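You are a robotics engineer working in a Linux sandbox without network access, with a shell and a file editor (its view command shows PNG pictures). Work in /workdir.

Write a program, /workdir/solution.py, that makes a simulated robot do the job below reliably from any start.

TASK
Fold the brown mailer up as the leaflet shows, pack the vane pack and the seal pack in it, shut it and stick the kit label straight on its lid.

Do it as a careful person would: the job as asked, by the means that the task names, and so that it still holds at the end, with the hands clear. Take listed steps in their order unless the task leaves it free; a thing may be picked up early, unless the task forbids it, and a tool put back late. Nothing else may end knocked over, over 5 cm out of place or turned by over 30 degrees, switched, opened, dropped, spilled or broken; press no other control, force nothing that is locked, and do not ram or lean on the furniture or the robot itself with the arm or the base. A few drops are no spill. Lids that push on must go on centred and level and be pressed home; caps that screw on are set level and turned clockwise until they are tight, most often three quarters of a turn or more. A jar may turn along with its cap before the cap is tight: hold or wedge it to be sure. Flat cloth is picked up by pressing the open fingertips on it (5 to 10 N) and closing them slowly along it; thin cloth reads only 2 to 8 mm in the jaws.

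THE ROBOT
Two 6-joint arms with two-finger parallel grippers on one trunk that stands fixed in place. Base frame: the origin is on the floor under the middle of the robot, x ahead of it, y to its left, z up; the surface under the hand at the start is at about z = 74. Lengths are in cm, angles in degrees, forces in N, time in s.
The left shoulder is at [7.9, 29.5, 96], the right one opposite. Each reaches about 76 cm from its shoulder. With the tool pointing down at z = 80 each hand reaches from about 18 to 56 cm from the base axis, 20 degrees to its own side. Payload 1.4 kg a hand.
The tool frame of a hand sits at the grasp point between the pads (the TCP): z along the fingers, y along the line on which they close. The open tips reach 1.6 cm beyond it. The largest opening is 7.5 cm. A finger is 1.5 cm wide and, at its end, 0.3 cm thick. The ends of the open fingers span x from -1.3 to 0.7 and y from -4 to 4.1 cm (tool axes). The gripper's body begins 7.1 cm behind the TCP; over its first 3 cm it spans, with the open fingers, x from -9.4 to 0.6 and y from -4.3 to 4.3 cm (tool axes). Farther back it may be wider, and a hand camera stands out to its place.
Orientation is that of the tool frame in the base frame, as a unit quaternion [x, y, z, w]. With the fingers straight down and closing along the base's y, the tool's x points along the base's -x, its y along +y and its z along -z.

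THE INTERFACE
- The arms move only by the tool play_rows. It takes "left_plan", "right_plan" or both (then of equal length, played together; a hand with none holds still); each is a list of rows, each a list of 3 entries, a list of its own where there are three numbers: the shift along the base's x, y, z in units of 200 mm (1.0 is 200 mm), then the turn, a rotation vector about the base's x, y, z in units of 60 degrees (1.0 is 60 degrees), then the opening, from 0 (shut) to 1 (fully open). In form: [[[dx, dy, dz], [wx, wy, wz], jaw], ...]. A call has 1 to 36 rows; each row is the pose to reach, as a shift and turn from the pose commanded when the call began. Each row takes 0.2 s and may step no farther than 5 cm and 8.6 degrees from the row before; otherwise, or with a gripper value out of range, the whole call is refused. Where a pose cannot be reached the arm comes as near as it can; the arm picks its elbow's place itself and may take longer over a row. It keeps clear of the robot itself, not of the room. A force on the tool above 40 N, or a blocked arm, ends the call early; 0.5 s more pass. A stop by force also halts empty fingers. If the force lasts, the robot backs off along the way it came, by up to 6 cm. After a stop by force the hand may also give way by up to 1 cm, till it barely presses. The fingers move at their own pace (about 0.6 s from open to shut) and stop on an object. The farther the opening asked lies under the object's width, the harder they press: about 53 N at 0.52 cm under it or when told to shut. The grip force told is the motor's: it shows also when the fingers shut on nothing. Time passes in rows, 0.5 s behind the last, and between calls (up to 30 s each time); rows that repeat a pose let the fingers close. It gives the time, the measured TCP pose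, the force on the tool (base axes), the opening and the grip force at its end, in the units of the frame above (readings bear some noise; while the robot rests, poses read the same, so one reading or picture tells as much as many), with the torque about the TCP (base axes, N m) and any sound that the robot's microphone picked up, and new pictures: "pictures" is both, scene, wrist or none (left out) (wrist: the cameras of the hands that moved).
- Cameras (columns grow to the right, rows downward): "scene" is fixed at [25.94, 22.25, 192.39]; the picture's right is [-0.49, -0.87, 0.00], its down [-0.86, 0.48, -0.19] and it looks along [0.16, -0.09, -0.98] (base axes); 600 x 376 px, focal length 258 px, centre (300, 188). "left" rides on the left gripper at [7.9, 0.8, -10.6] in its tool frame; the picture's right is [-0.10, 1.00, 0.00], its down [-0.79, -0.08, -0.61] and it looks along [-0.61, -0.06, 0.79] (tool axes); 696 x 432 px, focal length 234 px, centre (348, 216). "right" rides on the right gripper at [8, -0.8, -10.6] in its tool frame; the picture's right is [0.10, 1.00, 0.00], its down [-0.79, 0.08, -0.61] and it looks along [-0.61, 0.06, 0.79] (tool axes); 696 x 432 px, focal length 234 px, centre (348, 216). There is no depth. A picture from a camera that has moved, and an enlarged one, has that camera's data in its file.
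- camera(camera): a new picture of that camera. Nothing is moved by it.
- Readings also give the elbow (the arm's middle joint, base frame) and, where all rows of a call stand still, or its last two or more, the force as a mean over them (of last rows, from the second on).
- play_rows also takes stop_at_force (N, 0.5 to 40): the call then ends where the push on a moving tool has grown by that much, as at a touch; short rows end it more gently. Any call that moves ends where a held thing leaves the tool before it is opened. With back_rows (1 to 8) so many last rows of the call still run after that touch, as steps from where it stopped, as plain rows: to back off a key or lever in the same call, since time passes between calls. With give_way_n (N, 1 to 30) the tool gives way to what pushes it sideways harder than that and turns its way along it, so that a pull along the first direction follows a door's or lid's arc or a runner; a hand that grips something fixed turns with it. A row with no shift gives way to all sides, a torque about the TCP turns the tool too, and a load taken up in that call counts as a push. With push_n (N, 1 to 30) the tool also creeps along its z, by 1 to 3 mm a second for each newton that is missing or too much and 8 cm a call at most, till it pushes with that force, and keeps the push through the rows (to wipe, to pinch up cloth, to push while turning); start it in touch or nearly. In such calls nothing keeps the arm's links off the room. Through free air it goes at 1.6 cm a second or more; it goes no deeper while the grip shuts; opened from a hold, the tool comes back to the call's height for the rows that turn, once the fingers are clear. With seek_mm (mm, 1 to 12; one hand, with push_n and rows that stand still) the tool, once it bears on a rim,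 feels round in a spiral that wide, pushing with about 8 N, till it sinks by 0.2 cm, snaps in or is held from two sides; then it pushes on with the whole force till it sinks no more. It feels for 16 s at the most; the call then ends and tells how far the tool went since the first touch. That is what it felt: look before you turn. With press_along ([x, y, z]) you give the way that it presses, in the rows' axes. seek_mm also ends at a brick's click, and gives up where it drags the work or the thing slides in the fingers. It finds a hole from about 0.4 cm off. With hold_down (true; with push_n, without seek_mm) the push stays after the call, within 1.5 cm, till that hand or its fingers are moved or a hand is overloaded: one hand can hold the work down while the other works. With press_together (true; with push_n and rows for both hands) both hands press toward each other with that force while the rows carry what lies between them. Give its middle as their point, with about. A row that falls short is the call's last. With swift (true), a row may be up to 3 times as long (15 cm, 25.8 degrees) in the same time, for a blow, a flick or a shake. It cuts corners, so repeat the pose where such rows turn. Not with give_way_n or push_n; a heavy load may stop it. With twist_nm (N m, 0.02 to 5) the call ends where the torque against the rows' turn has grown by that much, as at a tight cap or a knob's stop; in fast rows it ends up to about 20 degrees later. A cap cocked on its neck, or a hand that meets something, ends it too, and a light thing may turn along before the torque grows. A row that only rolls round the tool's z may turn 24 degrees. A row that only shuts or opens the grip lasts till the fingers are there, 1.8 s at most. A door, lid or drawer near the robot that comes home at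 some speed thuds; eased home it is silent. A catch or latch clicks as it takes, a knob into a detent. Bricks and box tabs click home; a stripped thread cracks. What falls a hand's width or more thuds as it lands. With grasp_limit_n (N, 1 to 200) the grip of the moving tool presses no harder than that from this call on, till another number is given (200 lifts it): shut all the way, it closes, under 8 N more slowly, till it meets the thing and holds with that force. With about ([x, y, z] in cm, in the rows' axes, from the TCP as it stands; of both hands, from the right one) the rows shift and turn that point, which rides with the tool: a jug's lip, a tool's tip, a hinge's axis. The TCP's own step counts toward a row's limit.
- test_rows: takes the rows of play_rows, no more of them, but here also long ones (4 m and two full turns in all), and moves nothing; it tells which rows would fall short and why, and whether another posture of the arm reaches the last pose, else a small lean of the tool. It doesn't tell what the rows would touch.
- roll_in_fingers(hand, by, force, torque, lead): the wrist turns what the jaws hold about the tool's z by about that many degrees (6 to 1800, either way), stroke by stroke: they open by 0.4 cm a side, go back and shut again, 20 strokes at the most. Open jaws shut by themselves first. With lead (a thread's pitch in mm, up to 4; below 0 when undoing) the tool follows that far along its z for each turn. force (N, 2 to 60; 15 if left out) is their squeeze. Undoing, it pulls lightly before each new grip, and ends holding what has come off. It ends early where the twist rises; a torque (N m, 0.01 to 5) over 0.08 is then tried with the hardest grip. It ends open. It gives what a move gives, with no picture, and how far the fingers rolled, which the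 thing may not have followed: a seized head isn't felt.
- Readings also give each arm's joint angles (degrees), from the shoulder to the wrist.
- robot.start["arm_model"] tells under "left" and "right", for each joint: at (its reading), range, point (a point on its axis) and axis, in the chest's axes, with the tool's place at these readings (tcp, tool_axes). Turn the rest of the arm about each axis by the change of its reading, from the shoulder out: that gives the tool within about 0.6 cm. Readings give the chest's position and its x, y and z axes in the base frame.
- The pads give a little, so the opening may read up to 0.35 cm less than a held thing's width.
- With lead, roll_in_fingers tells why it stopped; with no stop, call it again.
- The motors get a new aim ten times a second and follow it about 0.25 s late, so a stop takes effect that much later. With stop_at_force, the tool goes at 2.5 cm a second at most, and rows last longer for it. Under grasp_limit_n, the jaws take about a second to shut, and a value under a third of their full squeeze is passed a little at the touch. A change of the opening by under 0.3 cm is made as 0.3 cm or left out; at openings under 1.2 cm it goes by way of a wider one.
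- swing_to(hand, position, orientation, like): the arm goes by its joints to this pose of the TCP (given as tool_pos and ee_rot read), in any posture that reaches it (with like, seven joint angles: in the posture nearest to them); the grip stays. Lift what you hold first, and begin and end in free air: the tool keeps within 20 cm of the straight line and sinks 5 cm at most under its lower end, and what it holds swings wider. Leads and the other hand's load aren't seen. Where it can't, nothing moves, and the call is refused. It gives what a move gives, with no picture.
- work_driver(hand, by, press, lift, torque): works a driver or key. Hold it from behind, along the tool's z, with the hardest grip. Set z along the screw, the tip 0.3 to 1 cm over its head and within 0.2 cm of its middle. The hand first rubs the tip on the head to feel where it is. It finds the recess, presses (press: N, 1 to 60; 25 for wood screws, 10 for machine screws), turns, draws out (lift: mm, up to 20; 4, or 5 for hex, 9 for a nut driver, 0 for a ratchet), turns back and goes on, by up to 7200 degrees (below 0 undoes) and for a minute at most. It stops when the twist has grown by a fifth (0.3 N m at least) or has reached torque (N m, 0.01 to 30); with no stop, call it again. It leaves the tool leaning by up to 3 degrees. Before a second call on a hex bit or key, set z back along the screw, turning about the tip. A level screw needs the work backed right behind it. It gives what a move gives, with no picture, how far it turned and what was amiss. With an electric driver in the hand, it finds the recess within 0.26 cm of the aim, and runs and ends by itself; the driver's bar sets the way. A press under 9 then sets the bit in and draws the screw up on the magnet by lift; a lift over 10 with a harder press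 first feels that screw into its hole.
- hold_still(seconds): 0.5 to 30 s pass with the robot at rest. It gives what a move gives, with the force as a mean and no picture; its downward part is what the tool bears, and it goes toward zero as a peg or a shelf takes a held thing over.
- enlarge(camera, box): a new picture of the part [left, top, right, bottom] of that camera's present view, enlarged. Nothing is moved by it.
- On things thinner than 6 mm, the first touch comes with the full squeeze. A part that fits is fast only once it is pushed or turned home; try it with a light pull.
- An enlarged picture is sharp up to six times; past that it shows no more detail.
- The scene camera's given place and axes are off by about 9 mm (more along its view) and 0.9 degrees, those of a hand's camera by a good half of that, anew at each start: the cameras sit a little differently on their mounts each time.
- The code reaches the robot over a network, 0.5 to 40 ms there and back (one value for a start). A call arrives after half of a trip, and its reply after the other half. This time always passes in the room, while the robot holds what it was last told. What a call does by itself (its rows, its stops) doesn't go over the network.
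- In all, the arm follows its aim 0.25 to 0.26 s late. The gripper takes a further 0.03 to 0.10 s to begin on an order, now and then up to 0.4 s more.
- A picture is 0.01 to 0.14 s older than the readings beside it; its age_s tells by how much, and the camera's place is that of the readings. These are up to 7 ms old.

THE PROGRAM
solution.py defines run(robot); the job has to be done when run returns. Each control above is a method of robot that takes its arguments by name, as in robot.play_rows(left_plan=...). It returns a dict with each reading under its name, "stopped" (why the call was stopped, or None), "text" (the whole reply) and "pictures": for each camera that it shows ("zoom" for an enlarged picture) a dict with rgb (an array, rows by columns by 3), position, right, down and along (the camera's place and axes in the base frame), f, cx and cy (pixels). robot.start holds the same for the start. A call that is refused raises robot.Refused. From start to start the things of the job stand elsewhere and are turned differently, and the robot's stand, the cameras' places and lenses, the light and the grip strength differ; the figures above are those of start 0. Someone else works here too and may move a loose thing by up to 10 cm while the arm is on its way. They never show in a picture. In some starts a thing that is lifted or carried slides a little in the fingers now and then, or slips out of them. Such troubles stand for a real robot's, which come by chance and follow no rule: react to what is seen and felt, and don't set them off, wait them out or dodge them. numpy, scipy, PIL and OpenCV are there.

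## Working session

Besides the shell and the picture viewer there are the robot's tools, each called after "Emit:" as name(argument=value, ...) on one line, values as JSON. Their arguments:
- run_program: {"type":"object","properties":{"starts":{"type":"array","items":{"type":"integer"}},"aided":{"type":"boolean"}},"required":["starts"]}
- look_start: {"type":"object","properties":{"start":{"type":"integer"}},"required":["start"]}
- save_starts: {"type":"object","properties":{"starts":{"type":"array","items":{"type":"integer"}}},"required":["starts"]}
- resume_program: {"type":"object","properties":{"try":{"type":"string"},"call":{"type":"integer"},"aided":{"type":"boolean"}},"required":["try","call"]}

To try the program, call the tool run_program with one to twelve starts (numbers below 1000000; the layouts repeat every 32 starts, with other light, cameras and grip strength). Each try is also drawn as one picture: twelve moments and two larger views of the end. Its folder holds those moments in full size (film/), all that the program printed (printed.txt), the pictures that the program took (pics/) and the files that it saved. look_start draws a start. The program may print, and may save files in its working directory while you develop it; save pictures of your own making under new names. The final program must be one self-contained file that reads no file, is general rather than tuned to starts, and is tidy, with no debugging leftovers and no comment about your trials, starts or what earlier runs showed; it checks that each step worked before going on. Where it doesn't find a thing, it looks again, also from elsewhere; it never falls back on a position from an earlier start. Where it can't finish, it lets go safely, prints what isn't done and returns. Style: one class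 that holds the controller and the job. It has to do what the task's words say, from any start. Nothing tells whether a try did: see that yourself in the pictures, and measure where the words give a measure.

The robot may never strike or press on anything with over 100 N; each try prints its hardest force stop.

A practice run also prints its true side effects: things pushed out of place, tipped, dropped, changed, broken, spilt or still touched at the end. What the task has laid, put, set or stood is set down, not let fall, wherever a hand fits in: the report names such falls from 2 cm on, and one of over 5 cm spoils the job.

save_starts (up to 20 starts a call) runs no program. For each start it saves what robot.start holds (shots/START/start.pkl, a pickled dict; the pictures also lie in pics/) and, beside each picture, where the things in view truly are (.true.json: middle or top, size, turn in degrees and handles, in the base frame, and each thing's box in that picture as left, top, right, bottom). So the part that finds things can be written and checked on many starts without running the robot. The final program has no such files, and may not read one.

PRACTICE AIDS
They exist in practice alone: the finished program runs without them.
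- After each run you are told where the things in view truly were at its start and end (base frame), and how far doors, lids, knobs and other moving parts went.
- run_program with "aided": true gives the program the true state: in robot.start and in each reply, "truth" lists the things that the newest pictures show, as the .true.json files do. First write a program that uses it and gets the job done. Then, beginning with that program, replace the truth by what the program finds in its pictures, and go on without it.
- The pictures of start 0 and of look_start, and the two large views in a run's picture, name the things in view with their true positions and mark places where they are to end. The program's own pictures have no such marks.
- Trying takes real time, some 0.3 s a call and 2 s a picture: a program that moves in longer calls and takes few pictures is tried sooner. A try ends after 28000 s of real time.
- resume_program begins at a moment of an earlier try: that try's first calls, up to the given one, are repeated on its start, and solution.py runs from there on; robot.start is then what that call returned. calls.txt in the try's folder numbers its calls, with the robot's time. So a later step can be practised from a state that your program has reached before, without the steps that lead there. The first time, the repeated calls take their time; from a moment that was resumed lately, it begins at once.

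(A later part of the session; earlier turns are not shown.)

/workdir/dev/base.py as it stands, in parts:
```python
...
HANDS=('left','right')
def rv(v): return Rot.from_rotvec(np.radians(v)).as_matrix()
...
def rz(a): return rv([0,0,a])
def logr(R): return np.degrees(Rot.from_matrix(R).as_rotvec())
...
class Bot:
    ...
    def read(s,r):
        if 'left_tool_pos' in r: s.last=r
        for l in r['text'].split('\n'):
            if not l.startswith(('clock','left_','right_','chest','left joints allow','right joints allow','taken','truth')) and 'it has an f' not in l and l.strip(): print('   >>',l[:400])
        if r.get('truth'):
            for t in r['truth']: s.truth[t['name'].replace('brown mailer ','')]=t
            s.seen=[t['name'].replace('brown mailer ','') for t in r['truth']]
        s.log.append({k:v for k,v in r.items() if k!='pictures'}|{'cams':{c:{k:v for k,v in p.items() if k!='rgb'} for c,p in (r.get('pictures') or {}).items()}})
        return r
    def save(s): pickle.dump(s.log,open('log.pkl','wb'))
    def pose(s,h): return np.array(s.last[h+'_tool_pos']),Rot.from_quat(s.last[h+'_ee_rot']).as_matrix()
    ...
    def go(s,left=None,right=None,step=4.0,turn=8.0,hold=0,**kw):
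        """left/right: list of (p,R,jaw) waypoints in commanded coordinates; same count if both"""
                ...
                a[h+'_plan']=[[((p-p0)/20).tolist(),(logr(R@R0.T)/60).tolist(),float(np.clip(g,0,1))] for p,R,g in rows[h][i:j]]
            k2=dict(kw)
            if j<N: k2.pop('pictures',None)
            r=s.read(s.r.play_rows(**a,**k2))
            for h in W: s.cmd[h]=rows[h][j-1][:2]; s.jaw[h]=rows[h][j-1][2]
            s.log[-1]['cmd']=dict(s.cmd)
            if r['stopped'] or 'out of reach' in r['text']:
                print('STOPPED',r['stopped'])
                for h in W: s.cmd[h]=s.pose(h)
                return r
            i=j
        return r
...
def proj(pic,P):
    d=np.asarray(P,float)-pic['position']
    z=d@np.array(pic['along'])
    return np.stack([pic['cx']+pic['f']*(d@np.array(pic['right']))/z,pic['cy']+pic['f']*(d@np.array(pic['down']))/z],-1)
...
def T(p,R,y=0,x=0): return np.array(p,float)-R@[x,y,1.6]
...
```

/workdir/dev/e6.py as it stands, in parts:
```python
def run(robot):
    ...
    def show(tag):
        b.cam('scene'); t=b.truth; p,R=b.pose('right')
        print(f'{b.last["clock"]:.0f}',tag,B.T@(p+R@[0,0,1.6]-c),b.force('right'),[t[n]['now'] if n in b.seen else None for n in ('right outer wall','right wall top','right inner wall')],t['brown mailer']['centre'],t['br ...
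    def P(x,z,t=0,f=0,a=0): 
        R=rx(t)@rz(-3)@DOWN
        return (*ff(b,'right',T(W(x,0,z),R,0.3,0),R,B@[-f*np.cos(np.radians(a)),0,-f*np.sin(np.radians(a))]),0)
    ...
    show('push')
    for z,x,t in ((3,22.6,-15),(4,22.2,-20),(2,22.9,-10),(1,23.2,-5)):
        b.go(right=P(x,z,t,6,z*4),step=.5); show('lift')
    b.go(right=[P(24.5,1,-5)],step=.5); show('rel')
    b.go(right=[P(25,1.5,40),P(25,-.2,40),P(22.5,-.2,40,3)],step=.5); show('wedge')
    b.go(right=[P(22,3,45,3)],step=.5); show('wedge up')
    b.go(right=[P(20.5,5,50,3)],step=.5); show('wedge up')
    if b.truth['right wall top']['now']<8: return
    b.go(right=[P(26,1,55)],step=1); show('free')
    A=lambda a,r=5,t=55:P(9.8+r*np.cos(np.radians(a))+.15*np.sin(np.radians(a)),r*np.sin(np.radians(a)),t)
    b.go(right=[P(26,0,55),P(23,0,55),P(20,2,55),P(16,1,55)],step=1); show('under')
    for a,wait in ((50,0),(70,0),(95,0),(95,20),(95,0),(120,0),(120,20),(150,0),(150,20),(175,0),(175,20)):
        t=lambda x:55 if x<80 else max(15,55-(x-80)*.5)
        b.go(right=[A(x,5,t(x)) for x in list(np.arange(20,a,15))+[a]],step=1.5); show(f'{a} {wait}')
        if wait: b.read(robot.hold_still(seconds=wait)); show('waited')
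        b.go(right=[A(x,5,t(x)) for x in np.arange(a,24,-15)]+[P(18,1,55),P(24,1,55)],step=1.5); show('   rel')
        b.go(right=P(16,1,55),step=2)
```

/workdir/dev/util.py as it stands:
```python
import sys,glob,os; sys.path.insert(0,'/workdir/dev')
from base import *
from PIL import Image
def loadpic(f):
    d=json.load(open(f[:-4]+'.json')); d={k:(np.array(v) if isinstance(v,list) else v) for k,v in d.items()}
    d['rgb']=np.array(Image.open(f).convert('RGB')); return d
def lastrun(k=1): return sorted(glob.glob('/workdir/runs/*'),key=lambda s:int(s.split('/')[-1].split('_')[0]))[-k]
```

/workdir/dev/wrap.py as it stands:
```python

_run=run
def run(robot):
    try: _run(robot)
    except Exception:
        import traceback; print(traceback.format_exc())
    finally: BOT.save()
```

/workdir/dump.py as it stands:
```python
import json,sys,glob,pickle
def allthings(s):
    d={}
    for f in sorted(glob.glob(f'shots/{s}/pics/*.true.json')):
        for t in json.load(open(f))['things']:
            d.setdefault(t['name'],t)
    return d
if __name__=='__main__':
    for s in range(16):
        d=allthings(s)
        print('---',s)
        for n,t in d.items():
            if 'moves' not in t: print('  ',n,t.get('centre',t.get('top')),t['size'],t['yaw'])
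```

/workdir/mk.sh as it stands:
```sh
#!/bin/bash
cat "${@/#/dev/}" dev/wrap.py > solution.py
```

```bash
cd /workdir; R=$(ls -d runs/* | tail -1); tail -n +9 $R/out.txt
```

```text
29 wedge up [21.29  0.28  4.4 ] [ 1.7 -4.   0.1] [11.4, 11.0, 10.3] [38.9, -1.3, 74.1] 0 -93.0
31 free [26.14 -0.09  0.95] [-3.2  2.5  2.2] [0.0, 0.5, 0.5] [38.9, -1.3, 74.1] 0 -93.0
   >> stops so far: 1, the hardest at 40 N
   >> stopped in row 5 (right hand): the force on the tool passed its limit at 40 N (the readings are from after the stop); the commanded pose is now the measured one
STOPPED stopped in row 5 (right hand): the force on the tool passed its limit at 40 N (the readings are from after the stop); the commanded pose is now the measured one
32 under [25.06  0.26  1.19] [ 0.6 -0.3  0.6] [0.0, 0.5, 0.5] [38.9, -1.4, 74.1] 0 -93.0
   >> stops so far: 2, the hardest at 40 N
   >> stopped in row 4 (right hand): the force on the tool passed its limit at 40 N (the readings are from after the stop); the commanded pose is now the measured one
STOPPED stopped in row 4 (right hand): the force on the tool passed its limit at 40 N (the readings are from after the stop); the commanded pose is now the measured one
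34 50 0 [22.57  0.52  0.77] [-2.1 -0.9  0.4] [-0.0, 0.2, 0.3] [39.0, -0.8, 74.2] 0 -93.0
   >> stops so far: 2, the hardest at 40 N
37    rel [24.08  0.11  0.8 ] [-2.2  2.3  1. ] [0.0, -0.1, 0.0] [39.0, -0.9, 74.2] 0 -93.0
   >> stops so far: 2, the hardest at 40 N
   >> stops so far: 2, the hardest at 40 N
40 70 0 [11.83  0.06  4.45] [ 0.1 -0.2 -0.3] [0.0, -0.0, 0.0] [40.0, 4.5, 74.1] 0 -96.0
   >> stops so far: 2, the hardest at 40 N
43    rel [24.06  0.12  0.98] [-4.2  2.4  2.2] [0.0, -0.0, 0.0] [40.0, 4.5, 74.1] 0 -96.0
   >> stops so far: 3, the hardest at 40 N
   >> stopped in row 4 (right hand): the force on the tool passed its limit at 40 N (the readings are from after the stop); the commanded pose is now the measured one
STOPPED stopped in row 4 (right hand): the force on the tool passed its limit at 40 N (the readings are from after the stop); the commanded pose is now the measured one
   >> stops so far: 3, the hardest at 40 N
47 95 0 [9.63 0.03 4.55] [ 0.5 -0.9 -0.5] [-0.0, -0.0, 0.0] [40.1, 4.9, 74.2] 0 -96.0
   >> stops so far: 3, the hardest at 40 N
50    rel [24.08  0.05  1.08] [-0.4  2.1  0.2] [-0.0, -0.0, 0.0] [40.1, 4.9, 74.2] 0 -96.0
   >> stops so far: 3, the hardest at 40 N
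   >> stops so far: 3, the hardest at 40 N
53 95 20 [ 9.89 -0.11  4.43] [ 0.2 -1.1 -3.1] [0.0, -0.0, 0.0] [40.2, 5.3, 74.2] 0 -97.0
   >> stops so far: 3, the hardest at 40 N
73 waited [ 9.88 -0.05  4.49] [-1.6  0.2 -0.3] [0.0, -0.0, 0.0] [40.2, 5.3, 74.2] 0 -97.0
   >> stops so far: 3, the hardest at 40 N
76    rel [24.08  0.18  0.89] [-3.6  2.3  1.2] [0.0, -0.0, 0.0] [40.2, 5.3, 74.2] 0 -97.0
   >> stops so far: 4, the hardest at 40 N
   >> stopped in row 3 (right hand): the force on the tool passed its limit at 40 N (the readings are from after the stop); the commanded pose is now the measured one
STOPPED stopped in row 3 (right hand): the force on the tool passed its limit at 40 N (the readings are from after the stop); the commanded pose is now the measured one
   >> stops so far: 5, the hardest at 40 N
   >> stopped in row 3 (right hand): the force on the tool passed its limit at 40 N (the readings are from after the stop); the commanded pose is now the measured one
STOPPED stopped in row 3 (right hand): the force on the tool passed its limit at 40 N (the readings are from after the stop); the commanded pose is now the measured one
78 95 0 [22.06  0.31  0.76] [ 0.1 -0.2  0.3] [0.0, -0.0, 0.0] [40.2, 5.3, 74.2] 0 -97.0
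   >> stops so far: 5, the hardest at 40 N
83    rel [24.09  0.03  0.93] [-4.1  2.9  2.7] [0.0, -0.0, 0.0] [40.2, 5.3, 74.2] 0 -97.0
   >> stops so far: 6, the hardest at 40 N
   >> stopped in row 3 (right hand): the force on the tool passed its limit at 40 N (the readings are from after the stop); the commanded pose is now the measured one
STOPPED stopped in row 3 (right hand): the force on the tool passed its limit at 40 N (the readings are from after the stop); the commanded pose is now the measured one
   >> stops so far: 6, the hardest at 40 N
87 120 0 [ 7.65 -0.27  3.84] [-0.5 -0.2 -0.2] [0.0, -0.0, 0.0] [40.2, 5.3, 74.2] 0 -97.0
   >> stops so far: 6, the hardest at 40 N
90    rel [24.16  0.31  1.  ] [-2.9  2.4  0.5] [0.0, -0.0, 0.0] [40.2, 5.3, 74.2] 0 -97.0
   >> stops so far: 6, the hardest at 40 N
   >> stops so far: 6, the hardest at 40 N
94 120 20 [ 7.82 -0.08  3.82] [-4.5  0.8 -0.9] [0.0, -0.0, 0.0] [40.3, 5.7, 74.2] 0 -97.0
   >> stops so far: 6, the hardest at 40 N
115 waited [ 7.76 -0.04  3.82] [ 0.4 -0.2 -1. ] [0.0, -0.0, 0.0] [40.3, 5.7, 74.2] 0 -97.0
   >> stops so far: 6, the hardest at 40 N
118    rel [23.97  0.21  0.88] [-5.2  3.7  3.4] [0.0, -0.0, 0.0] [40.3, 5.7, 74.2] 0 -97.0
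   >> stops so far: 7, the hardest at 40 N
   >> stopped in row 3 (right hand): the force on the tool passed its limit at 40 N (the readings are from after the stop); the commanded pose is now the measured one
STOPPED stopped in row 3 (right hand): the force on the tool passed its limit at 40 N (the readings are from after the stop); the commanded pose is now the measured one
   >> stops so far: 7, the hardest at 40 N
122 150 0 [5.95 0.07 2.52] [-4.9 -2.4  0.1] [0.0, -0.0, 0.0] [40.3, 5.7, 74.2] 0 -97.0
   >> stops so far: 7, the hardest at 40 N
126    rel [24.08  0.15  1.08] [ 1.8  1.  -1.6] [0.0, -0.0, 0.0] [40.3, 5.7, 74.2] 0 -97.0
   >> stops so far: 7, the hardest at 40 N
   >> stops so far: 7, the hardest at 40 N
130 150 20 [5.88 0.03 2.64] [-3.3 -2.8  2.2] [0.0, -0.0, 0.0] [40.3, 5.7, 74.2] 0 -97.0
   >> stops so far: 7, the hardest at 40 N
151 waited [5.85 0.03 2.66] [-1.1 -1.2  0.5] [0.0, -0.0, 0.0] [40.3, 5.7, 74.2] 0 -97.0
   >> stops so far: 7, the hardest at 40 N
155    rel [24.12  0.16  0.97] [-3.7  2.7  1.9] [0.0, -0.0, 0.0] [40.3, 5.7, 74.2] 0 -97.0
   >> stops so far: 8, the hardest at 40 N
   >> stopped in row 3 (right hand): the force on the tool passed its limit at 40 N (the readings are from after the stop); the commanded pose is now the measured one
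STOPPED stopped in row 3 (right hand): the force on the tool passed its limit at 40 N (the readings are from after the stop); the commanded pose is now the measured one
   >> stops so far: 8, the hardest at 40 N
160 175 0 [5.14 0.   0.69] [ 0.  -2.5  2.9] [0.0, -0.0, 0.0] [40.3, 5.7, 74.2] 0 -97.0
   >> stops so far: 8, the hardest at 40 N
164    rel [24.02  0.3   1.09] [-1.7  2.7  1.3] [0.0, -0.0, 0.0] [40.3, 5.7, 74.2] 0 -97.0
   >> stops so far: 8, the hardest at 40 N
   >> stops so far: 8, the hardest at 40 N
168 175 20 [5.25 0.04 0.59] [-1.5 -1.3  0.6] [0.0, -0.0, 0.0] [40.3, 5.8, 74.2] 0 -97.0
   >> stops so far: 8, the hardest at 40 N
189 waited [5.19 0.06 0.61] [-1.1 -0.5 -0.5] [0.0, -0.0, 0.0] [40.3, 5.8, 74.2] 0 -97.0
   >> stops so far: 8, the hardest at 40 N
193    rel [24.04  0.27  0.97] [-2.8  1.9  1.6] [0.0, -0.0, 0.0] [40.3, 5.8, 74.2] 0 -97.0
   >> stops so far: 8, the hardest at 40 N
```

```bash
cd /workdir; python - <<'EOF'
s=open('dev/base.py').read()
s=s.replace("'taken','truth'))","'taken','truth','stops so far'))")
s=s.replace("""                for h in W: s.cmd[h]=s.pose(h)
                return r""","""                for h in W: s.cmd[h]=s.pose(h)
                if 'stop_at_force' not in kw: raise RuntimeError('stop')
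                return r""")
open('dev/base.py','w').write(s)
s=open('dev/e6.py').read()
i=s.index("    b.go(right=[P(26,1,55)]")
s=s[:i]+"""    A=lambda a,r=5,t=55:P(9.8+r*np.cos(np.radians(a))+.15*np.sin(np.radians(a)),r*np.sin(np.radians(a)),t)
    b.go(right=[P(19,6,55),P(16,5,55),P(15,3.5,55)],step=1); show('under')
    for a,wait in ((70,0),(95,0),(95,20),(95,0),(120,0),(120,20),(150,0),(150,20),(175,0),(175,20)):
        t=lambda x:55 if x<80 else max(15,55-(x-80)*.5)
        b.go(right=[A(x,5,t(x)) for x in list(np.arange(35,a,15))+[a]],step=1.5); show(f'{a} {wait}')
        if wait: b.read(robot.hold_still(seconds=wait)); show('waited')
        b.go(right=[A(x,5,t(x)) for x in np.arange(a,24,-15)]+[P(18,2,55),P(23,2,55)],step=1.5); show('   rel')
        b.go(right=P(16,2,55),step=2)
"""
open('dev/e6.py','w').write(s)
EOF
./mk.sh base.py e6.py
```

```text
(no output)
```

Emit:
run_program(starts=[5], aided=true)

```text
start 5: the program ran to its end; ended at 183 s after 83 calls; force stops 0; side effects: sk box is still touched; picture: runs/024_start5/film.png
truly, at the start (base frame, cm): brown mailer middle [38.9, -1.4, 74.1], turned -93.0 degrees; vane pack middle [37.3, 35.7, 74.9], turned -81.0 degrees; brown mailer inside top [39.3, -1.4, 74.3], turned -93.0 degrees; seal pack middle [53.7, 22.4, 74.8], turned 74.0 degrees; kit label middle [55.7, -31.2, 81.5], turned -119.0 degrees; brown mailer right front ear middle [29.1, -13.2, 74.1], turned to -0.0 degrees (shut 90.0, open 0.0); brown mailer right outer wall middle [38.3, -14.4, 74.1], turned to 0.0 degrees (shut 90.0, open 0.0); brown mailer right wall top middle [38.2, -18.0, 74.1], turned to 0.0 degrees (shut 90.0, open 0.0); brown mailer front wall middle [29.6, -0.9, 74.1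], turned to 0.0 degrees (shut 90.0, open 0.0); brown mailer right inner wall middle [38.0, -21.5, 74.1], turned to 0.0 degrees (shut 90.0, open 0.0); brown mailer right back ear middle [47.6, -14.0, 74.1], turned to 0.0 degrees (shut 90.0, open 0.0); brown mailer back wall middle [48.3, -1.8, 74.1], turned to -0.0 degrees (shut 90.0, open 0.0); brown mailer left front ear middle [30.2, 11.3, 74.1], turned to -0.0 degrees (shut 90.0, open 0.0); brown mailer left outer wall middle [39.5, 11.7, 74.1], turned to 0.0 degrees (shut 90.0, open 0.0); brown mailer right lid wing middle [57.1, -13.3, 74.1], turned to 0.0 degrees (shut 90.0, open 0.0); brown mailer lid middle [57.5, -2.2, 74.1], turned to -0.0 degrees (shut 90.0, open 0.0)
truly, at the end (base frame, cm): brown mailer middle [38.9, -1.2, 74.1], turned -92.0 degrees; vane pack middle [37.3, 35.7, 74.9], turned -81.0 degrees; brown mailer inside top [39.3, -1.2, 74.3], turned -92.0 degrees; seal pack middle [53.7, 22.4, 74.8], turned 74.0 degrees; kit label middle [55.7, -31.2, 81.5], turned -119.0 degrees; brown mailer right outer wall middle [38.5, -11.4, 77.4], turned to 83.9 degrees (shut 90.0, open 0.0); brown mailer right wall top middle [38.4, -11.8, 81.0], turned to 0.7 degrees (shut 90.0, open 0.0); brown mailer back wall middle [48.3, -1.6, 74.1], turned to 0.0 degrees (shut 90.0, open 0.0); brown mailer left outer wall middle [39.5, 11.9, 74.2], turned to 0.0 degrees (shut 90.0, open 0.0); brown mailer front wall middle [29.5, -0.8, 74.1], turned to 0.0 degrees (shut 90.0, open 0.0); brown mailer right front ear middle [29.1, -13.0, 74.2], turned to 0.0 degrees (shut 90.0, open 0.0); brown mailer right inner wall middle [38.4, -12.0, 84.5], turned to 0.8 degrees (shut 90.0, open 0.0); brown mailer right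 back ear middle [47.6, -13.8, 74.2], turned to 0.0 degrees (shut 90.0, open 0.0); brown mailer left back ear middle [48.7, 10.6, 74.2], turned to 0.0 degrees (shut 90.0, open 0.0); brown mailer left front ear middle [30.2, 11.4, 74.2], turned to 0.0 degrees (shut 90.0, open 0.0); brown mailer left wall top middle [39.6, 15.5, 74.2], turned to -0.0 degrees (shut 90.0, open 0.0)
truly, parts that move: brown mailer right front ear turns from 90 (shut) to 0 (open) degrees: -0 at the start, -0 to -0 on the way, 0 at the end; brown mailer right outer wall turns from 90 (shut) to 0 (open) degrees: 0 at the start, 0 to 141.7 on the way, 83.9 at the end; brown mailer right wall top turns from 90 (shut) to 0 (open) degrees: 0 at the start, -0.7 to 15.4 on the way, 0.7 at the end; brown mailer front wall turns from 90 (shut) to 0 (open) degrees: 0 at the start, 0 to 0.1 on the way, 0 at the end; brown mailer right inner wall turns from 90 (shut) to 0 (open) degrees: 0 at the start, -0.6 to 11.8 on the way, 0.8 at the end; brown mailer right back ear turns from 90 (shut) to 0 (open) degrees: 0 at the start, 0 to 0 on the way, 0 at the end; brown mailer back wall turns from 90 (shut) to 0 (open) degrees: -0 at the start, -0 to -0 on the way, 0 at the end; brown mailer left front ear turns from 90 (shut) to 0 (open) degrees: -0 at the start, -0 to -0 on the way, 0 at the end
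```

```bash
cd /workdir; R=$(ls -d runs/* | tail -1); tail -n +10 $R/out.txt | cut -c1-90
```

```text
31 under [15.73  0.27  3.35] [ 1.3 -0.5  1.7] [28.9, 15.4, 10.3] [38.9, -1.3, 74.1] 0 -93.
32 70 0 [12.96  0.18  4.35] [ 0.3 -6.2  2.3] [52.6, 3.0, 0.3] [38.9, -1.3, 74.1] 0 -92.0
35    rel [23.23 -0.06  1.81] [-1.6  1.   0.9] [22.4, 6.4, 3.2] [38.9, -1.3, 74.1] 0 -92.0
38 95 0 [10.38 -0.17  4.54] [ 5.8 -3.3 -3.2] [82.8, 0.3, 0.3] [38.9, -1.3, 74.1] 0 -92.0
41    rel [23.19 -0.01  1.8 ] [-3.9  3.9  1. ] [37.9, 1.1, 0.9] [38.9, -1.3, 74.1] 0 -92.0
44 95 20 [10.35 -0.33  4.11] [ 0.2 -2.6 -2.7] [82.4, -0.7, -0.6] [38.9, -1.3, 74.1] 0 -92.
65 waited [10.34 -0.33  4.12] [ 0.4 -2.2 -1. ] [82.6, -0.7, -0.6] [38.9, -1.3, 74.1] 0 -92
68    rel [23.06 -0.13  1.79] [-4.3  3.7  1.9] [45.2, 0.1, 0.0] [38.9, -1.3, 74.1] 0 -92.0
71 95 0 [10.37 -0.2   4.29] [-1.8 -1.6 -1.7] [82.8, 1.1, 1.0] [38.9, -1.3, 74.1] 0 -92.0
74    rel [23.13  0.07  1.86] [-3.9  2.7  1.5] [45.3, 1.1, 1.1] [38.9, -1.3, 74.1] 0 -92.0
77 120 0 [ 8.24 -0.21  3.72] [ 1.6 -3.1 -2.2] [115.1, 1.2, 1.1] [38.9, -1.3, 74.1] 0 -92.0
80    rel [22.99  0.13  1.91] [-5.1  4.   1.5] [55.0, 1.1, 1.1] [38.9, -1.3, 74.1] 0 -92.0
84 120 20 [ 8.33 -0.22  3.94] [ 5.3 -2.2 -3.6] [112.7, 0.9, 0.9] [38.9, -1.3, 74.1] 0 -92.
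105 waited [ 8.33 -0.24  3.91] [ 0.5 -1.8 -0.6] [112.9, 0.9, 0.9] [38.9, -1.3, 74.1] 0 -92
108    rel [23.04  0.13  1.82] [ 1.9  1.  -2.4] [63.8, 0.9, 0.9] [38.9, -1.3, 74.1] 0 -92.
112 150 0 [ 6.83 -0.45  2.9 ] [-4.8 -3.3  3.3] [139.3, 0.8, 0.9] [38.9, -1.3, 74.1] 0 -92.
116    rel [23.1   0.17  2.01] [-4.4  4.5  2. ] [70.9, 0.8, 0.9] [38.9, -1.3, 74.1] 0 -92.
120 150 20 [ 6.77 -0.17  2.92] [-3.4 -5.   3.3] [139.6, 0.8, 0.9] [38.9, -1.3, 74.1] 0 -92
140 waited [ 6.74 -0.17  2.93] [-2.1 -3.6  4.3] [139.8, 0.8, 0.8] [38.9, -1.2, 74.1] 0 -92
144    rel [23.12  0.15  1.94] [-3.6  3.2  1.5] [82.7, 0.8, 0.8] [38.9, -1.2, 74.1] 0 -92.
148 175 0 [ 6.6  -0.38  2.76] [ -4.4 -10.4  15.7] [141.7, 0.8, 0.8] [38.9, -1.2, 74.1] 0 -
152    rel [23.07  0.09  1.83] [-1.8  1.5  1. ] [83.2, 0.8, 0.8] [38.9, -1.2, 74.1] 0 -92.
157 175 20 [ 6.61 -0.37  2.78] [-5.5 -8.6 15.3] [141.7, 0.8, 0.8] [38.9, -1.2, 74.1] 0 -92
177 waited [ 6.59 -0.38  2.79] [-3.6 -7.9 14.4] [141.6, 0.7, 0.8] [38.9, -1.2, 74.1] 0 -92
181    rel [22.95  0.09  1.95] [-3.4  3.8  0.5] [83.9, 0.7, 0.8] [38.9, -1.2, 74.1] 0 -92.
```

```bash
cd /workdir; cat > dev/lay.py <<'EOF'
import sys; sys.path.insert(0,'/workdir'); sys.path.insert(0,'/workdir/dev')
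from util import *
from dump import allthings
half=[(0,-12.65),(9.5,-12.65),(12.7,-12.2),(15.25,-10.85),(15.25,-6.4),(16.3,-6.27),(23.3,-5.55),(23.3,5.55),(16.3,6.27),(15.25,6.4),(15.25,10.85),(12.7,12.2),(9.5,12.65),(8.7,12.85),(11.4,14.05),(14.25,17.85),(14.25,21.9),(8.7,23.9),(8.2,24.6),(8.2,29),(6.5,30.4),(0,30.4)]
OUT=np.array(half+[(-x,y) for x,y in half[::-1]])
ims=[]
S=3.4
for s in range(16):
    pic=loadpic(f'shots/{s}/pics/000_scene.png')
    X,Y=np.meshgrid(95-np.arange(int(100*S))/S,70-np.arange(int(140*S))/S,indexing='ij')
    uv=proj(pic,np.stack([X,Y,X*0+74],-1)).astype(np.float32)
    im=cv2.remap(pic['rgb'],uv[...,0],uv[...,1],cv2.INTER_LINEAR)
    px=lambda P:np.round(np.c_[(70-P[:,1])*S,(95-P[:,0])*S]).astype(np.int32)
    d=allthings(s); row=f'{s}'
    for n,t in d.items():
        if n in('brown mailer','vane pack','seal pack','kit label','label feeder'):
            c=np.array(t['centre'][:2]); R=rz(t['yaw'])[:2,:2]; sx,sy=np.array(t['size'][:2])/2
            P=OUT if n=='brown mailer' else np.array([[sx,sy],[sx,-sy],[-sx,-sy],[-sx,sy]])
            cv2.polylines(im,[px(P@R.T+c)],True,(255,0,0),1)
            row+=f' | {n[:5]} {c[0]:.0f},{c[1]:.0f},{t["yaw"]:.0f}'
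    for v in (20,40,60): cv2.line(im,*px(np.array([[v,70],[v,-70]])).tolist(),(0,160,0),1)
    for v in (-30,0,30): cv2.line(im,*px(np.array([[95,v],[-5,v]])).tolist(),(0,160,0),1)
    cv2.putText(im,str(s),(5,20),0,.7,(255,0,0),2)
    ims.append(im); print(row)
Image.fromarray(np.vstack([np.hstack(ims[i*4:i*4+4]) for i in range(4)])).save('m.png')
EOF
python dev/lay.py
```

```text
0 | brown 46,-4,41 | vane  27,42,-76 | seal  55,36,-16 | kit l 48,-28,-121 | label 51,-30,-121
1 | brown 45,14,-56 | vane  36,47,18 | seal  46,50,-76 | kit l 38,-20,-71 | label 41,-19,-71
2 | brown 34,1,-71 | vane  30,43,-9 | seal  33,33,112 | kit l 36,-33,-69
3 | brown 42,1,-24 | vane  36,34,-152 | seal  54,39,-122 | kit l 30,-37,-76 | label 33,-36,-76
4 | brown 45,-2,-125 | vane  37,27,-117 | seal  53,34,84 | kit l 59,-38,-95
5 | brown 39,-1,-93 | vane  37,36,-81 | seal  54,22,74 | kit l 56,-31,-119
6 | brown 41,10,-135 | vane  38,34,63 | seal  27,32,-102 | kit l 45,-30,-97
7 | brown 47,-5,-39 | vane  31,20,-42 | seal  37,34,-23 | kit l 50,-37,-78
8 | brown 44,7,-4 | vane  26,29,-146 | seal  40,48,-45 | kit l 38,-16,-111 | label 41,-17,-111
9 | brown 45,7,-4 | vane  38,48,-159 | seal  54,43,60 | kit l 63,-16,-86
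10 | brown 46,-2,102 | vane  33,27,134 | seal  59,37,-146 | kit l 51,-32,-91
11 | brown 36,9,-98 | vane  37,40,-164 | seal  53,51,-48 | kit l 54,-25,-62
12 | brown 40,13,106 | vane  61,30,91 | seal  44,45,-40 | kit l 38,-25,-85 | label 41,-24,-85
13 | brown 29,14,-84 | vane  50,36,33 | seal  39,52,-45 | kit l 56,-13,-81
14 | brown 34,-7,-105 | vane  36,29,-91 | seal  49,18,-97 | kit l 51,-35,-103
15 | brown 38,6,-164 | vane  37,42,104 | seal  59,24,58 | kit l 44,-32,-90
```

View /workdir/m.png

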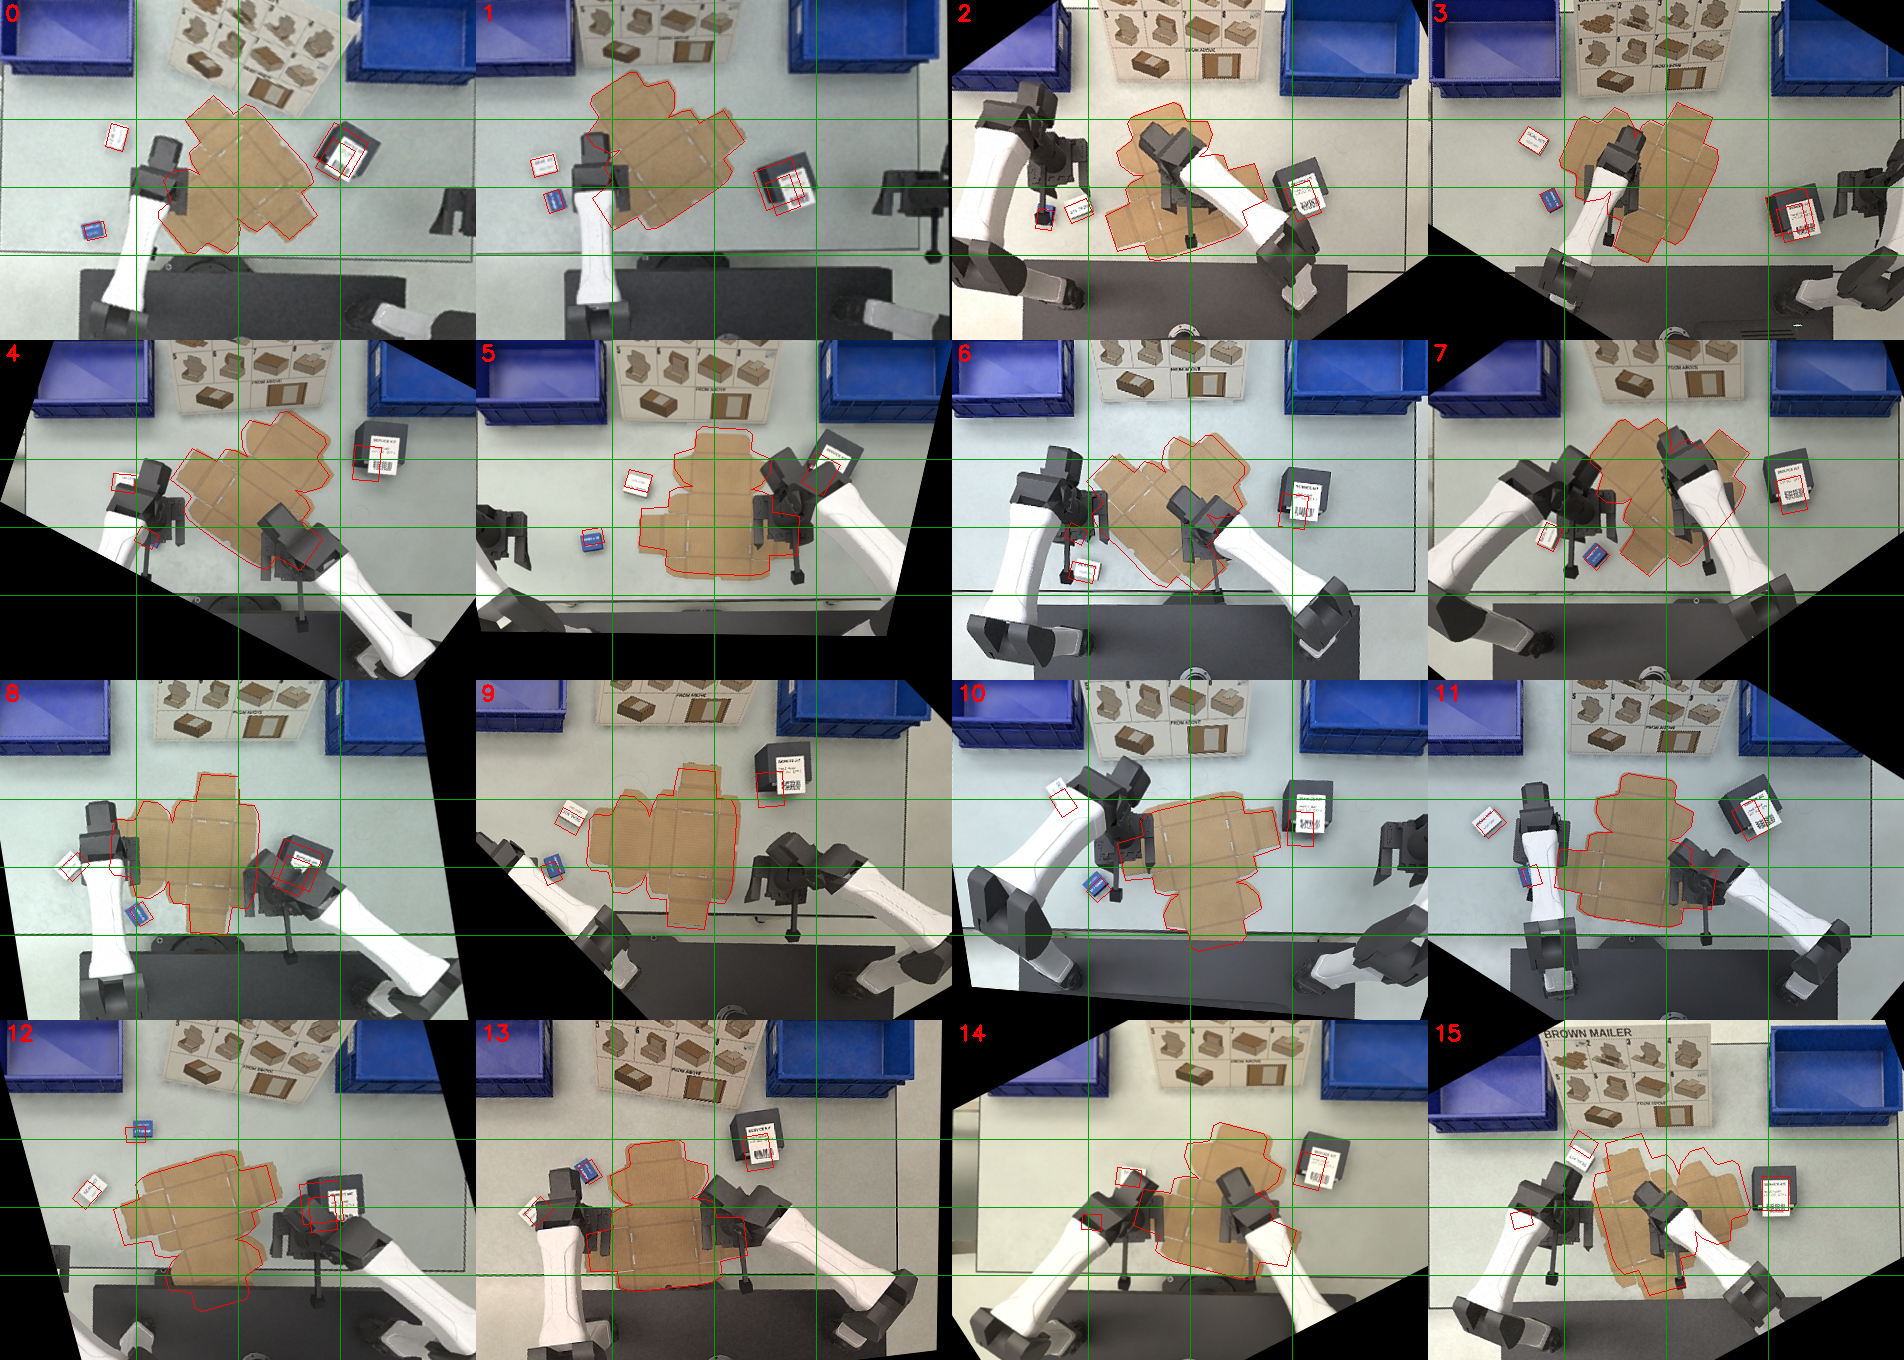

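```bash
cd /workdir; cat > dev/calib.py <<'EOF'
import sys; sys.path.insert(0,'/workdir/dev')
from util import *
from scipy.optimize import least_squares
from scipy.ndimage import map_coordinates
half=[(1.2,-12.65),(9.5,-12.65),(9.55,-12.4),(12.7,-12.2),(15.25,-10.85),(15.25,-6.85),None,(16.32,-6.27),(16.32,-5.9),(17,-5.85),(23.3,-5.55),(23.3,-4.5),None,(23.3,-1.9),(23.3,1.9),None,(23.3,4.5),(23.3,5.55),(17,5.85),None,(15.25,6.85),(15.25,10.85),(12.7,12.2),(10.5,12.35),None,(11.4,14.05),(12.8,15.6),(14.25,17.85),(14.25,21.9),(8.7,23.9),None,(8.2,24.8),(8.2,28.2),None,(6,30.4),(0,30.4)]
P=[];N=[]
for a,b in zip(half,half[1:]):
    if a is None or b is None: continue
    a=np.array(a);b=np.array(b);L=np.linalg.norm(b-a)
    if L<1: continue
    n=np.array([(b-a)[1],-(b-a)[0]])/L
    for t in np.arange(.4,L-.3,.5):
        p=a+(b-a)*t/L
        for s in (1,-1): P.append([p[0]*s,p[1],0]);N.append([n[0]*s,n[1],0])
P=np.array(P);N=np.array(N)
def camR(pic): return np.c_[pic['right'],pic['down'],pic['along']]
def pr(pic,C,R,X):
    d=(X-C)@R; return d[:,:2]/np.maximum(d[:,2:],.1)*pic['f']+[pic['cx'],pic['cy']],d[:,2]
def fit(pic,c,yaw,x0=None,show=None):
    im=cv2.GaussianBlur(pic['rgb'].astype(np.float32),(0,0),.8); S=im.sum(2); br=(im[...,0]-im[...,2])/(S+30)
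    B=rz(yaw); X=P@B.T+c; Nn=N@B.T; C0=pic['position']; R0=camR(pic); H,W=S.shape
    X=X+np.where((((C0-X)*Nn).sum(1)<0)[:,None],[0,0,.3],[0,0,0.0])
    x=np.zeros(6); piv=C0+R0@[0,0,13]
    pose=lambda x:(piv+x[:3]+rv(x[3:])@(C0-piv),rv(x[3:])@R0)
    for w in (30,20,10,5,3):
        u,z=pr(pic,*pose(x),X); u2,_=pr(pic,*pose(x),X+np.cross([0,0,1],Nn)*.05); u3,_=pr(pic,*pose(x),X+Nn*.05)
        t=u2-u; t/=np.linalg.norm(t,axis=1)[:,None]+1e-9; n=np.c_[t[:,1],-t[:,0]]; n*=np.sign(((u3-u)*n).sum(1))[:,None]
        s=np.arange(-w-3,w+3.1,.5); Q=u[:,None]+n[:,None]*s[:,None]
        ok=(z>1)&(u[:,0]>4)&(u[:,0]<W-4)&(u[:,1]>4)&(u[:,1]<H-4)
        b=map_coordinates(br,[Q[...,1]-.5,Q[...,0]-.5],order=1,mode='nearest'); l=map_coordinates(S,[Q[...,1]-.5,Q[...,0]-.5],order=1,mode='nearest')
        g=(b[:,:-4]-b[:,4:])[:,4:-4]; g=g*(l[:,12:]>230); k=g.argmax(1); i=np.arange(len(k)); ok&=g[i,k]>.04
        E=Q[i,k+6]
        f=lambda x:np.r_[((pr(pic,*pose(x),X[ok])[0]-E[ok])*n[ok]).sum(1),x[:3]*.5,x[3:]*.1]
        r=least_squares(f,x,loss='cauchy',f_scale=max(.7,w/5)); x=r.x
    res=r.fun[:-6]
    if show:
        o=pic['rgb'].copy()
        for q in pr(pic,*pose(x),X)[0]: cv2.circle(o,tuple(int(v) for v in q),1,(255,0,0),-1)
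        Image.fromarray(o).save(show)
    return pose(x),ok.sum(),np.median(np.abs(res)),(np.abs(res)<1.5).mean()
if __name__=='__main__':
    D='runs/018_start5'; log=pickle.load(open(D+'/log.pkl','rb'))
    c=np.array([38.92,-1.38,74]); yaw=-92.6
    for f in sorted(glob.glob(D+'/pics/*.png')):
        h=f.split('_')[-1][:-4]
        if h not in HANDS: continue
        pic=loadpic(f); L=[l for l in log if h in l['cams'] and np.allclose(l['cams'][h]['position'],pic['position'],atol=.02)][0]
        (C,R),n,med,frac=fit(pic,c,yaw,show='/tmp/'+os.path.basename(f))
        p=np.array(L[h+'_tool_pos']); Rt=Rot.from_quat(L[h+'_ee_rot']).as_matrix()
        dR=R@camR(pic).T; pt=C+dR@(p-pic['position'])
        print(os.path.basename(f)[:5],'p',p.round(0),'z',Rt[:,2].round(1),'n',n,f'{med:.1f} {frac:.2f}','dp',pt-p,'dR',logr(dR).round(1),'tool',(Rt.T@(pt-p)).round(2),(Rt.T@logr(dR)).round(1))
EOF
python dev/calib.py
```

```text
000_l p [ 25.  48. 101.] z [ 0.  0. -1.] n 193 0.0 0.99 dp [ 0.65 -1.11 -0.58] dR [-3.6  3.7 -0.5] tool [-0.65 -1.12  0.56] [3.6 3.6 0.6]
000_r p [ 31. -13.  96.] z [-0.  0. -1.] n 217 0.0 1.00 dp [-0.82  0.36  0.67] dR [ 0.7 -2.8  1. ] tool [ 0.81  0.37 -0.67] [-0.7 -2.8 -1. ]
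001_l p [40. 27. 78.] z [ 0.  0. -1.] n 114 0.1 0.99 dp [ 0.22  0.28 -0.34] dR [ 0.6  5.1 -0.4] tool [-0.22  0.28  0.34] [-0.6  5.1  0.4]
003_l p [40. 27. 75.] z [ 0.  0. -1.] n 112 0.1 0.99 dp [ 0.12  0.17 -0.04] dR [ 0.6  5.3 -0.5] tool [-0.12  0.17  0.04] [-0.6  5.3  0.5]
011_l p [40. 27. 78.] z [-0. -0. -1.] n 91 0.0 1.00 dp [ 0.11  0.27 -0.54] dR [ 0.8  4.7 -0.4] tool [0.21 0.2  0.54] [4.1 2.4 0.4]
014_l p [40. 27. 75.] z [ 0.  0. -1.] n 90 0.0 0.99 dp [ 0.1   0.29 -0.2 ] dR [ 1.   4.7 -0.6] tool [0.24 0.2  0.2 ] [4.1 2.6 0.6]
021_l p [40. 28. 78.] z [ 0.  -0.5 -0.9] n 204 0.0 1.00 dp [ 0.49 -0.62 -0.2 ] dR [-0.7  4.9 -0.8] tool [-0.49 -0.44  0.49] [ 0.7  4.6 -1.8]
024_l p [40. 28. 75.] z [ 0.  -0.5 -0.9] n 194 0.0 0.99 dp [ 0.45 -0.48  0.15] dR [-0.9  5.  -0.3] tool [-0.44 -0.49  0.12] [ 0.8  4.4 -2.3]
033_r p [ 36. -30.  78.] z [ 0. -0. -1.] n 135 0.1 1.00 dp [-0.58 -0.04  0.67] dR [-0.3 -2.8  1.2] tool [ 0.58 -0.05 -0.68] [ 0.3 -2.8 -1.2]
035_r p [ 36. -30.  76.] z [ 0. -0. -1.] n 129 0.1 0.99 dp [-0.56 -0.09  0.72] dR [-0.3 -2.9  1.1] tool [ 0.56 -0.09 -0.72] [ 0.3 -2.9 -1.1]
043_r p [ 36. -30.  78.] z [ 0.  0. -1.] n 146 0.0 1.00 dp [-0.15 -0.67  0.84] dR [-0.1 -2.6  0.9] tool [ 0.68 -0.09 -0.84] [ 2.4 -0.8 -0.9]
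046_r p [ 36. -30.  75.] z [ 0. -0. -1.] n 142 0.0 0.99 dp [-0.17 -0.5   0.9 ] dR [-0.2 -2.7  1.2] tool [ 0.53 -0.03 -0.9 ] [ 2.6 -0.8 -1.2]
053_r p [ 36. -31.  78.] z [-0.   0.5 -0.9] n 227 0.0 0.99 dp [-0.66 -0.6   0.33] dR [-1.  -3.3  1.3] tool [ 0.67 -0.36 -0.58] [ 1.  -2.2 -2.8]
056_r p [ 36. -31.  76.] z [-0.   0.5 -0.9] n 237 0.0 1.00 dp [-0.76 -0.78  0.4 ] dR [-0.9 -3.1  0.9] tool [ 0.75 -0.48 -0.74] [ 0.8 -2.2 -2.4]
065_l p [38.  5. 88.] z [ 0. -0. -1.] n 158 0.0 1.00 dp [ 0.59  1.39 -0.53] dR [ 3.7  4.2 -0.6] tool [-0.58  1.4   0.52] [-3.7  4.2  0.6]
066_l p [38.  5. 81.] z [-0. -0. -1.] n 101 0.0 1.00 dp [ 0.53  1.55 -0.49] dR [ 3.8  4.4 -0.7] tool [-0.53  1.55  0.48] [-3.8  4.4  0.7]
067_l p [38.  5. 80.] z [ 0.  0. -1.] n 147 0.0 1.00 dp [ 0.73  1.65 -0.58] dR [ 4.1  3.7 -0.4] tool [1.06 1.47 0.58] [1.1 5.4 0.4]
069_l p [38.  5. 80.] z [-0.  0. -1.] n 82 0.0 1.00 dp [ 0.7   1.67 -0.81] dR [ 3.6  3.3 -0.4] tool [ 1.79 -0.21  0.82] [4.6 1.5 0.4]
070_l p [38.  5. 80.] z [-0.  0. -1.] n 43 0.6 0.79 dp [0.69 2.62 1.79] dR [-6.9  2.   2.1] tool [-2.2   1.59 -1.78] [ 4.   6.  -2.1]
072_l p [38.  5. 80.] z [ 0.  -0.6 -0.8] n 122 0.0 1.00 dp [ 0.49  0.76 -0.93] dR [ 2.9  4.7 -0.6] tool [-0.48  1.16  0.33] [-2.9  4.2 -2.2]
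073_l p [48.  5. 80.] z [ 0.4 -0.  -0.9] n 101 0.0 1.00 dp [ 0.61  1.69 -1.29] dR [ 3.7  4.9 -0.4] tool [-0.    1.7   1.42] [-3.2  4.9  1.9]
074_l p [30. 15. 80.] z [ 0.  0. -1.] n 115 0.0 1.00 dp [ 0.47  1.34 -0.47] dR [ 3.1  4.8 -0.5] tool [-0.47  1.34  0.48] [-3.1  4.8  0.5]
076_l p [34. -5. 80.] z [ 0. -0. -1.] n 190 0.0 0.99 dp [ 1.05  2.   -0.78] dR [ 4.8  3.3 -0.6] tool [-1.04  2.    0.77] [-4.8  3.3  0.6]
078_r p [38. -5. 88.] z [-0.  0. -1.] n 170 0.0 1.00 dp [-0.73  0.34  0.54] dR [ 0.8 -2.7  1. ] tool [ 0.73  0.34 -0.54] [-0.8 -2.7 -1. ]
080_r p [38. -5. 80.] z [-0.  0. -1.] n 157 0.0 1.00 dp [-0.76  0.33  0.57] dR [ 0.7 -2.6  1. ] tool [ 0.76  0.33 -0.57] [-0.7 -2.6 -1. ]
081_r p [38. -5. 80.] z [-0. -0. -1.] n 158 0.0 1.00 dp [-0.43 -0.11  0.54] dR [ 0.7 -2.4  0.9] tool [ 0.32  0.31 -0.53] [ 1.7 -1.8 -0.9]
082_r p [38. -5. 80.] z [-0. -0. -1.] n 103 0.0 1.00 dp [ 0.15 -0.    0.69] dR [ 0.6 -2.1  0.8] tool [ 0.08 -0.13 -0.69] [ 2.2  0.5 -0.8]
083_r p [38. -5. 80.] z [-0. -0. -1.] n 132 0.0 1.00 dp [-0.7   0.8   0.63] dR [ 0.5 -2.8  1.2] tool [ 1.05  0.16 -0.63] [-2.2 -1.8 -1.2]
085_r p [38. -5. 80.] z [ 0.   0.6 -0.8] n 119 0.0 1.00 dp [-0.82 -0.23  0.56] dR [ 0.4 -3.3  0.9] tool [ 0.82  0.13 -0.6 ] [-0.4 -2.1 -2.6]
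086_r p [48. -5. 80.] z [ 0.4  0.  -0.9] n 116 0.0 1.00 dp [-1.09  0.26  0.68] dR [ 0.5 -2.3  0.9] tool [ 0.7   0.26 -1.07] [-0.8 -2.3 -0.6]
087_r p [ 30. -15.  80.] z [ 0. -0. -1.] n 171 0.0 0.99 dp [-0.67  0.26  0.62] dR [ 0.6 -2.9  0.9] tool [ 0.66  0.26 -0.63] [-0.6 -2.9 -0.9]
088_r p [34.  5. 80.] z [ 0.  0. -1.] n 141 0.0 1.00 dp [-0.76  0.48  0.42] dR [ 1.2 -2.7  0.9] tool [ 0.76  0.48 -0.42] [-1.2 -2.7 -0.9]
```

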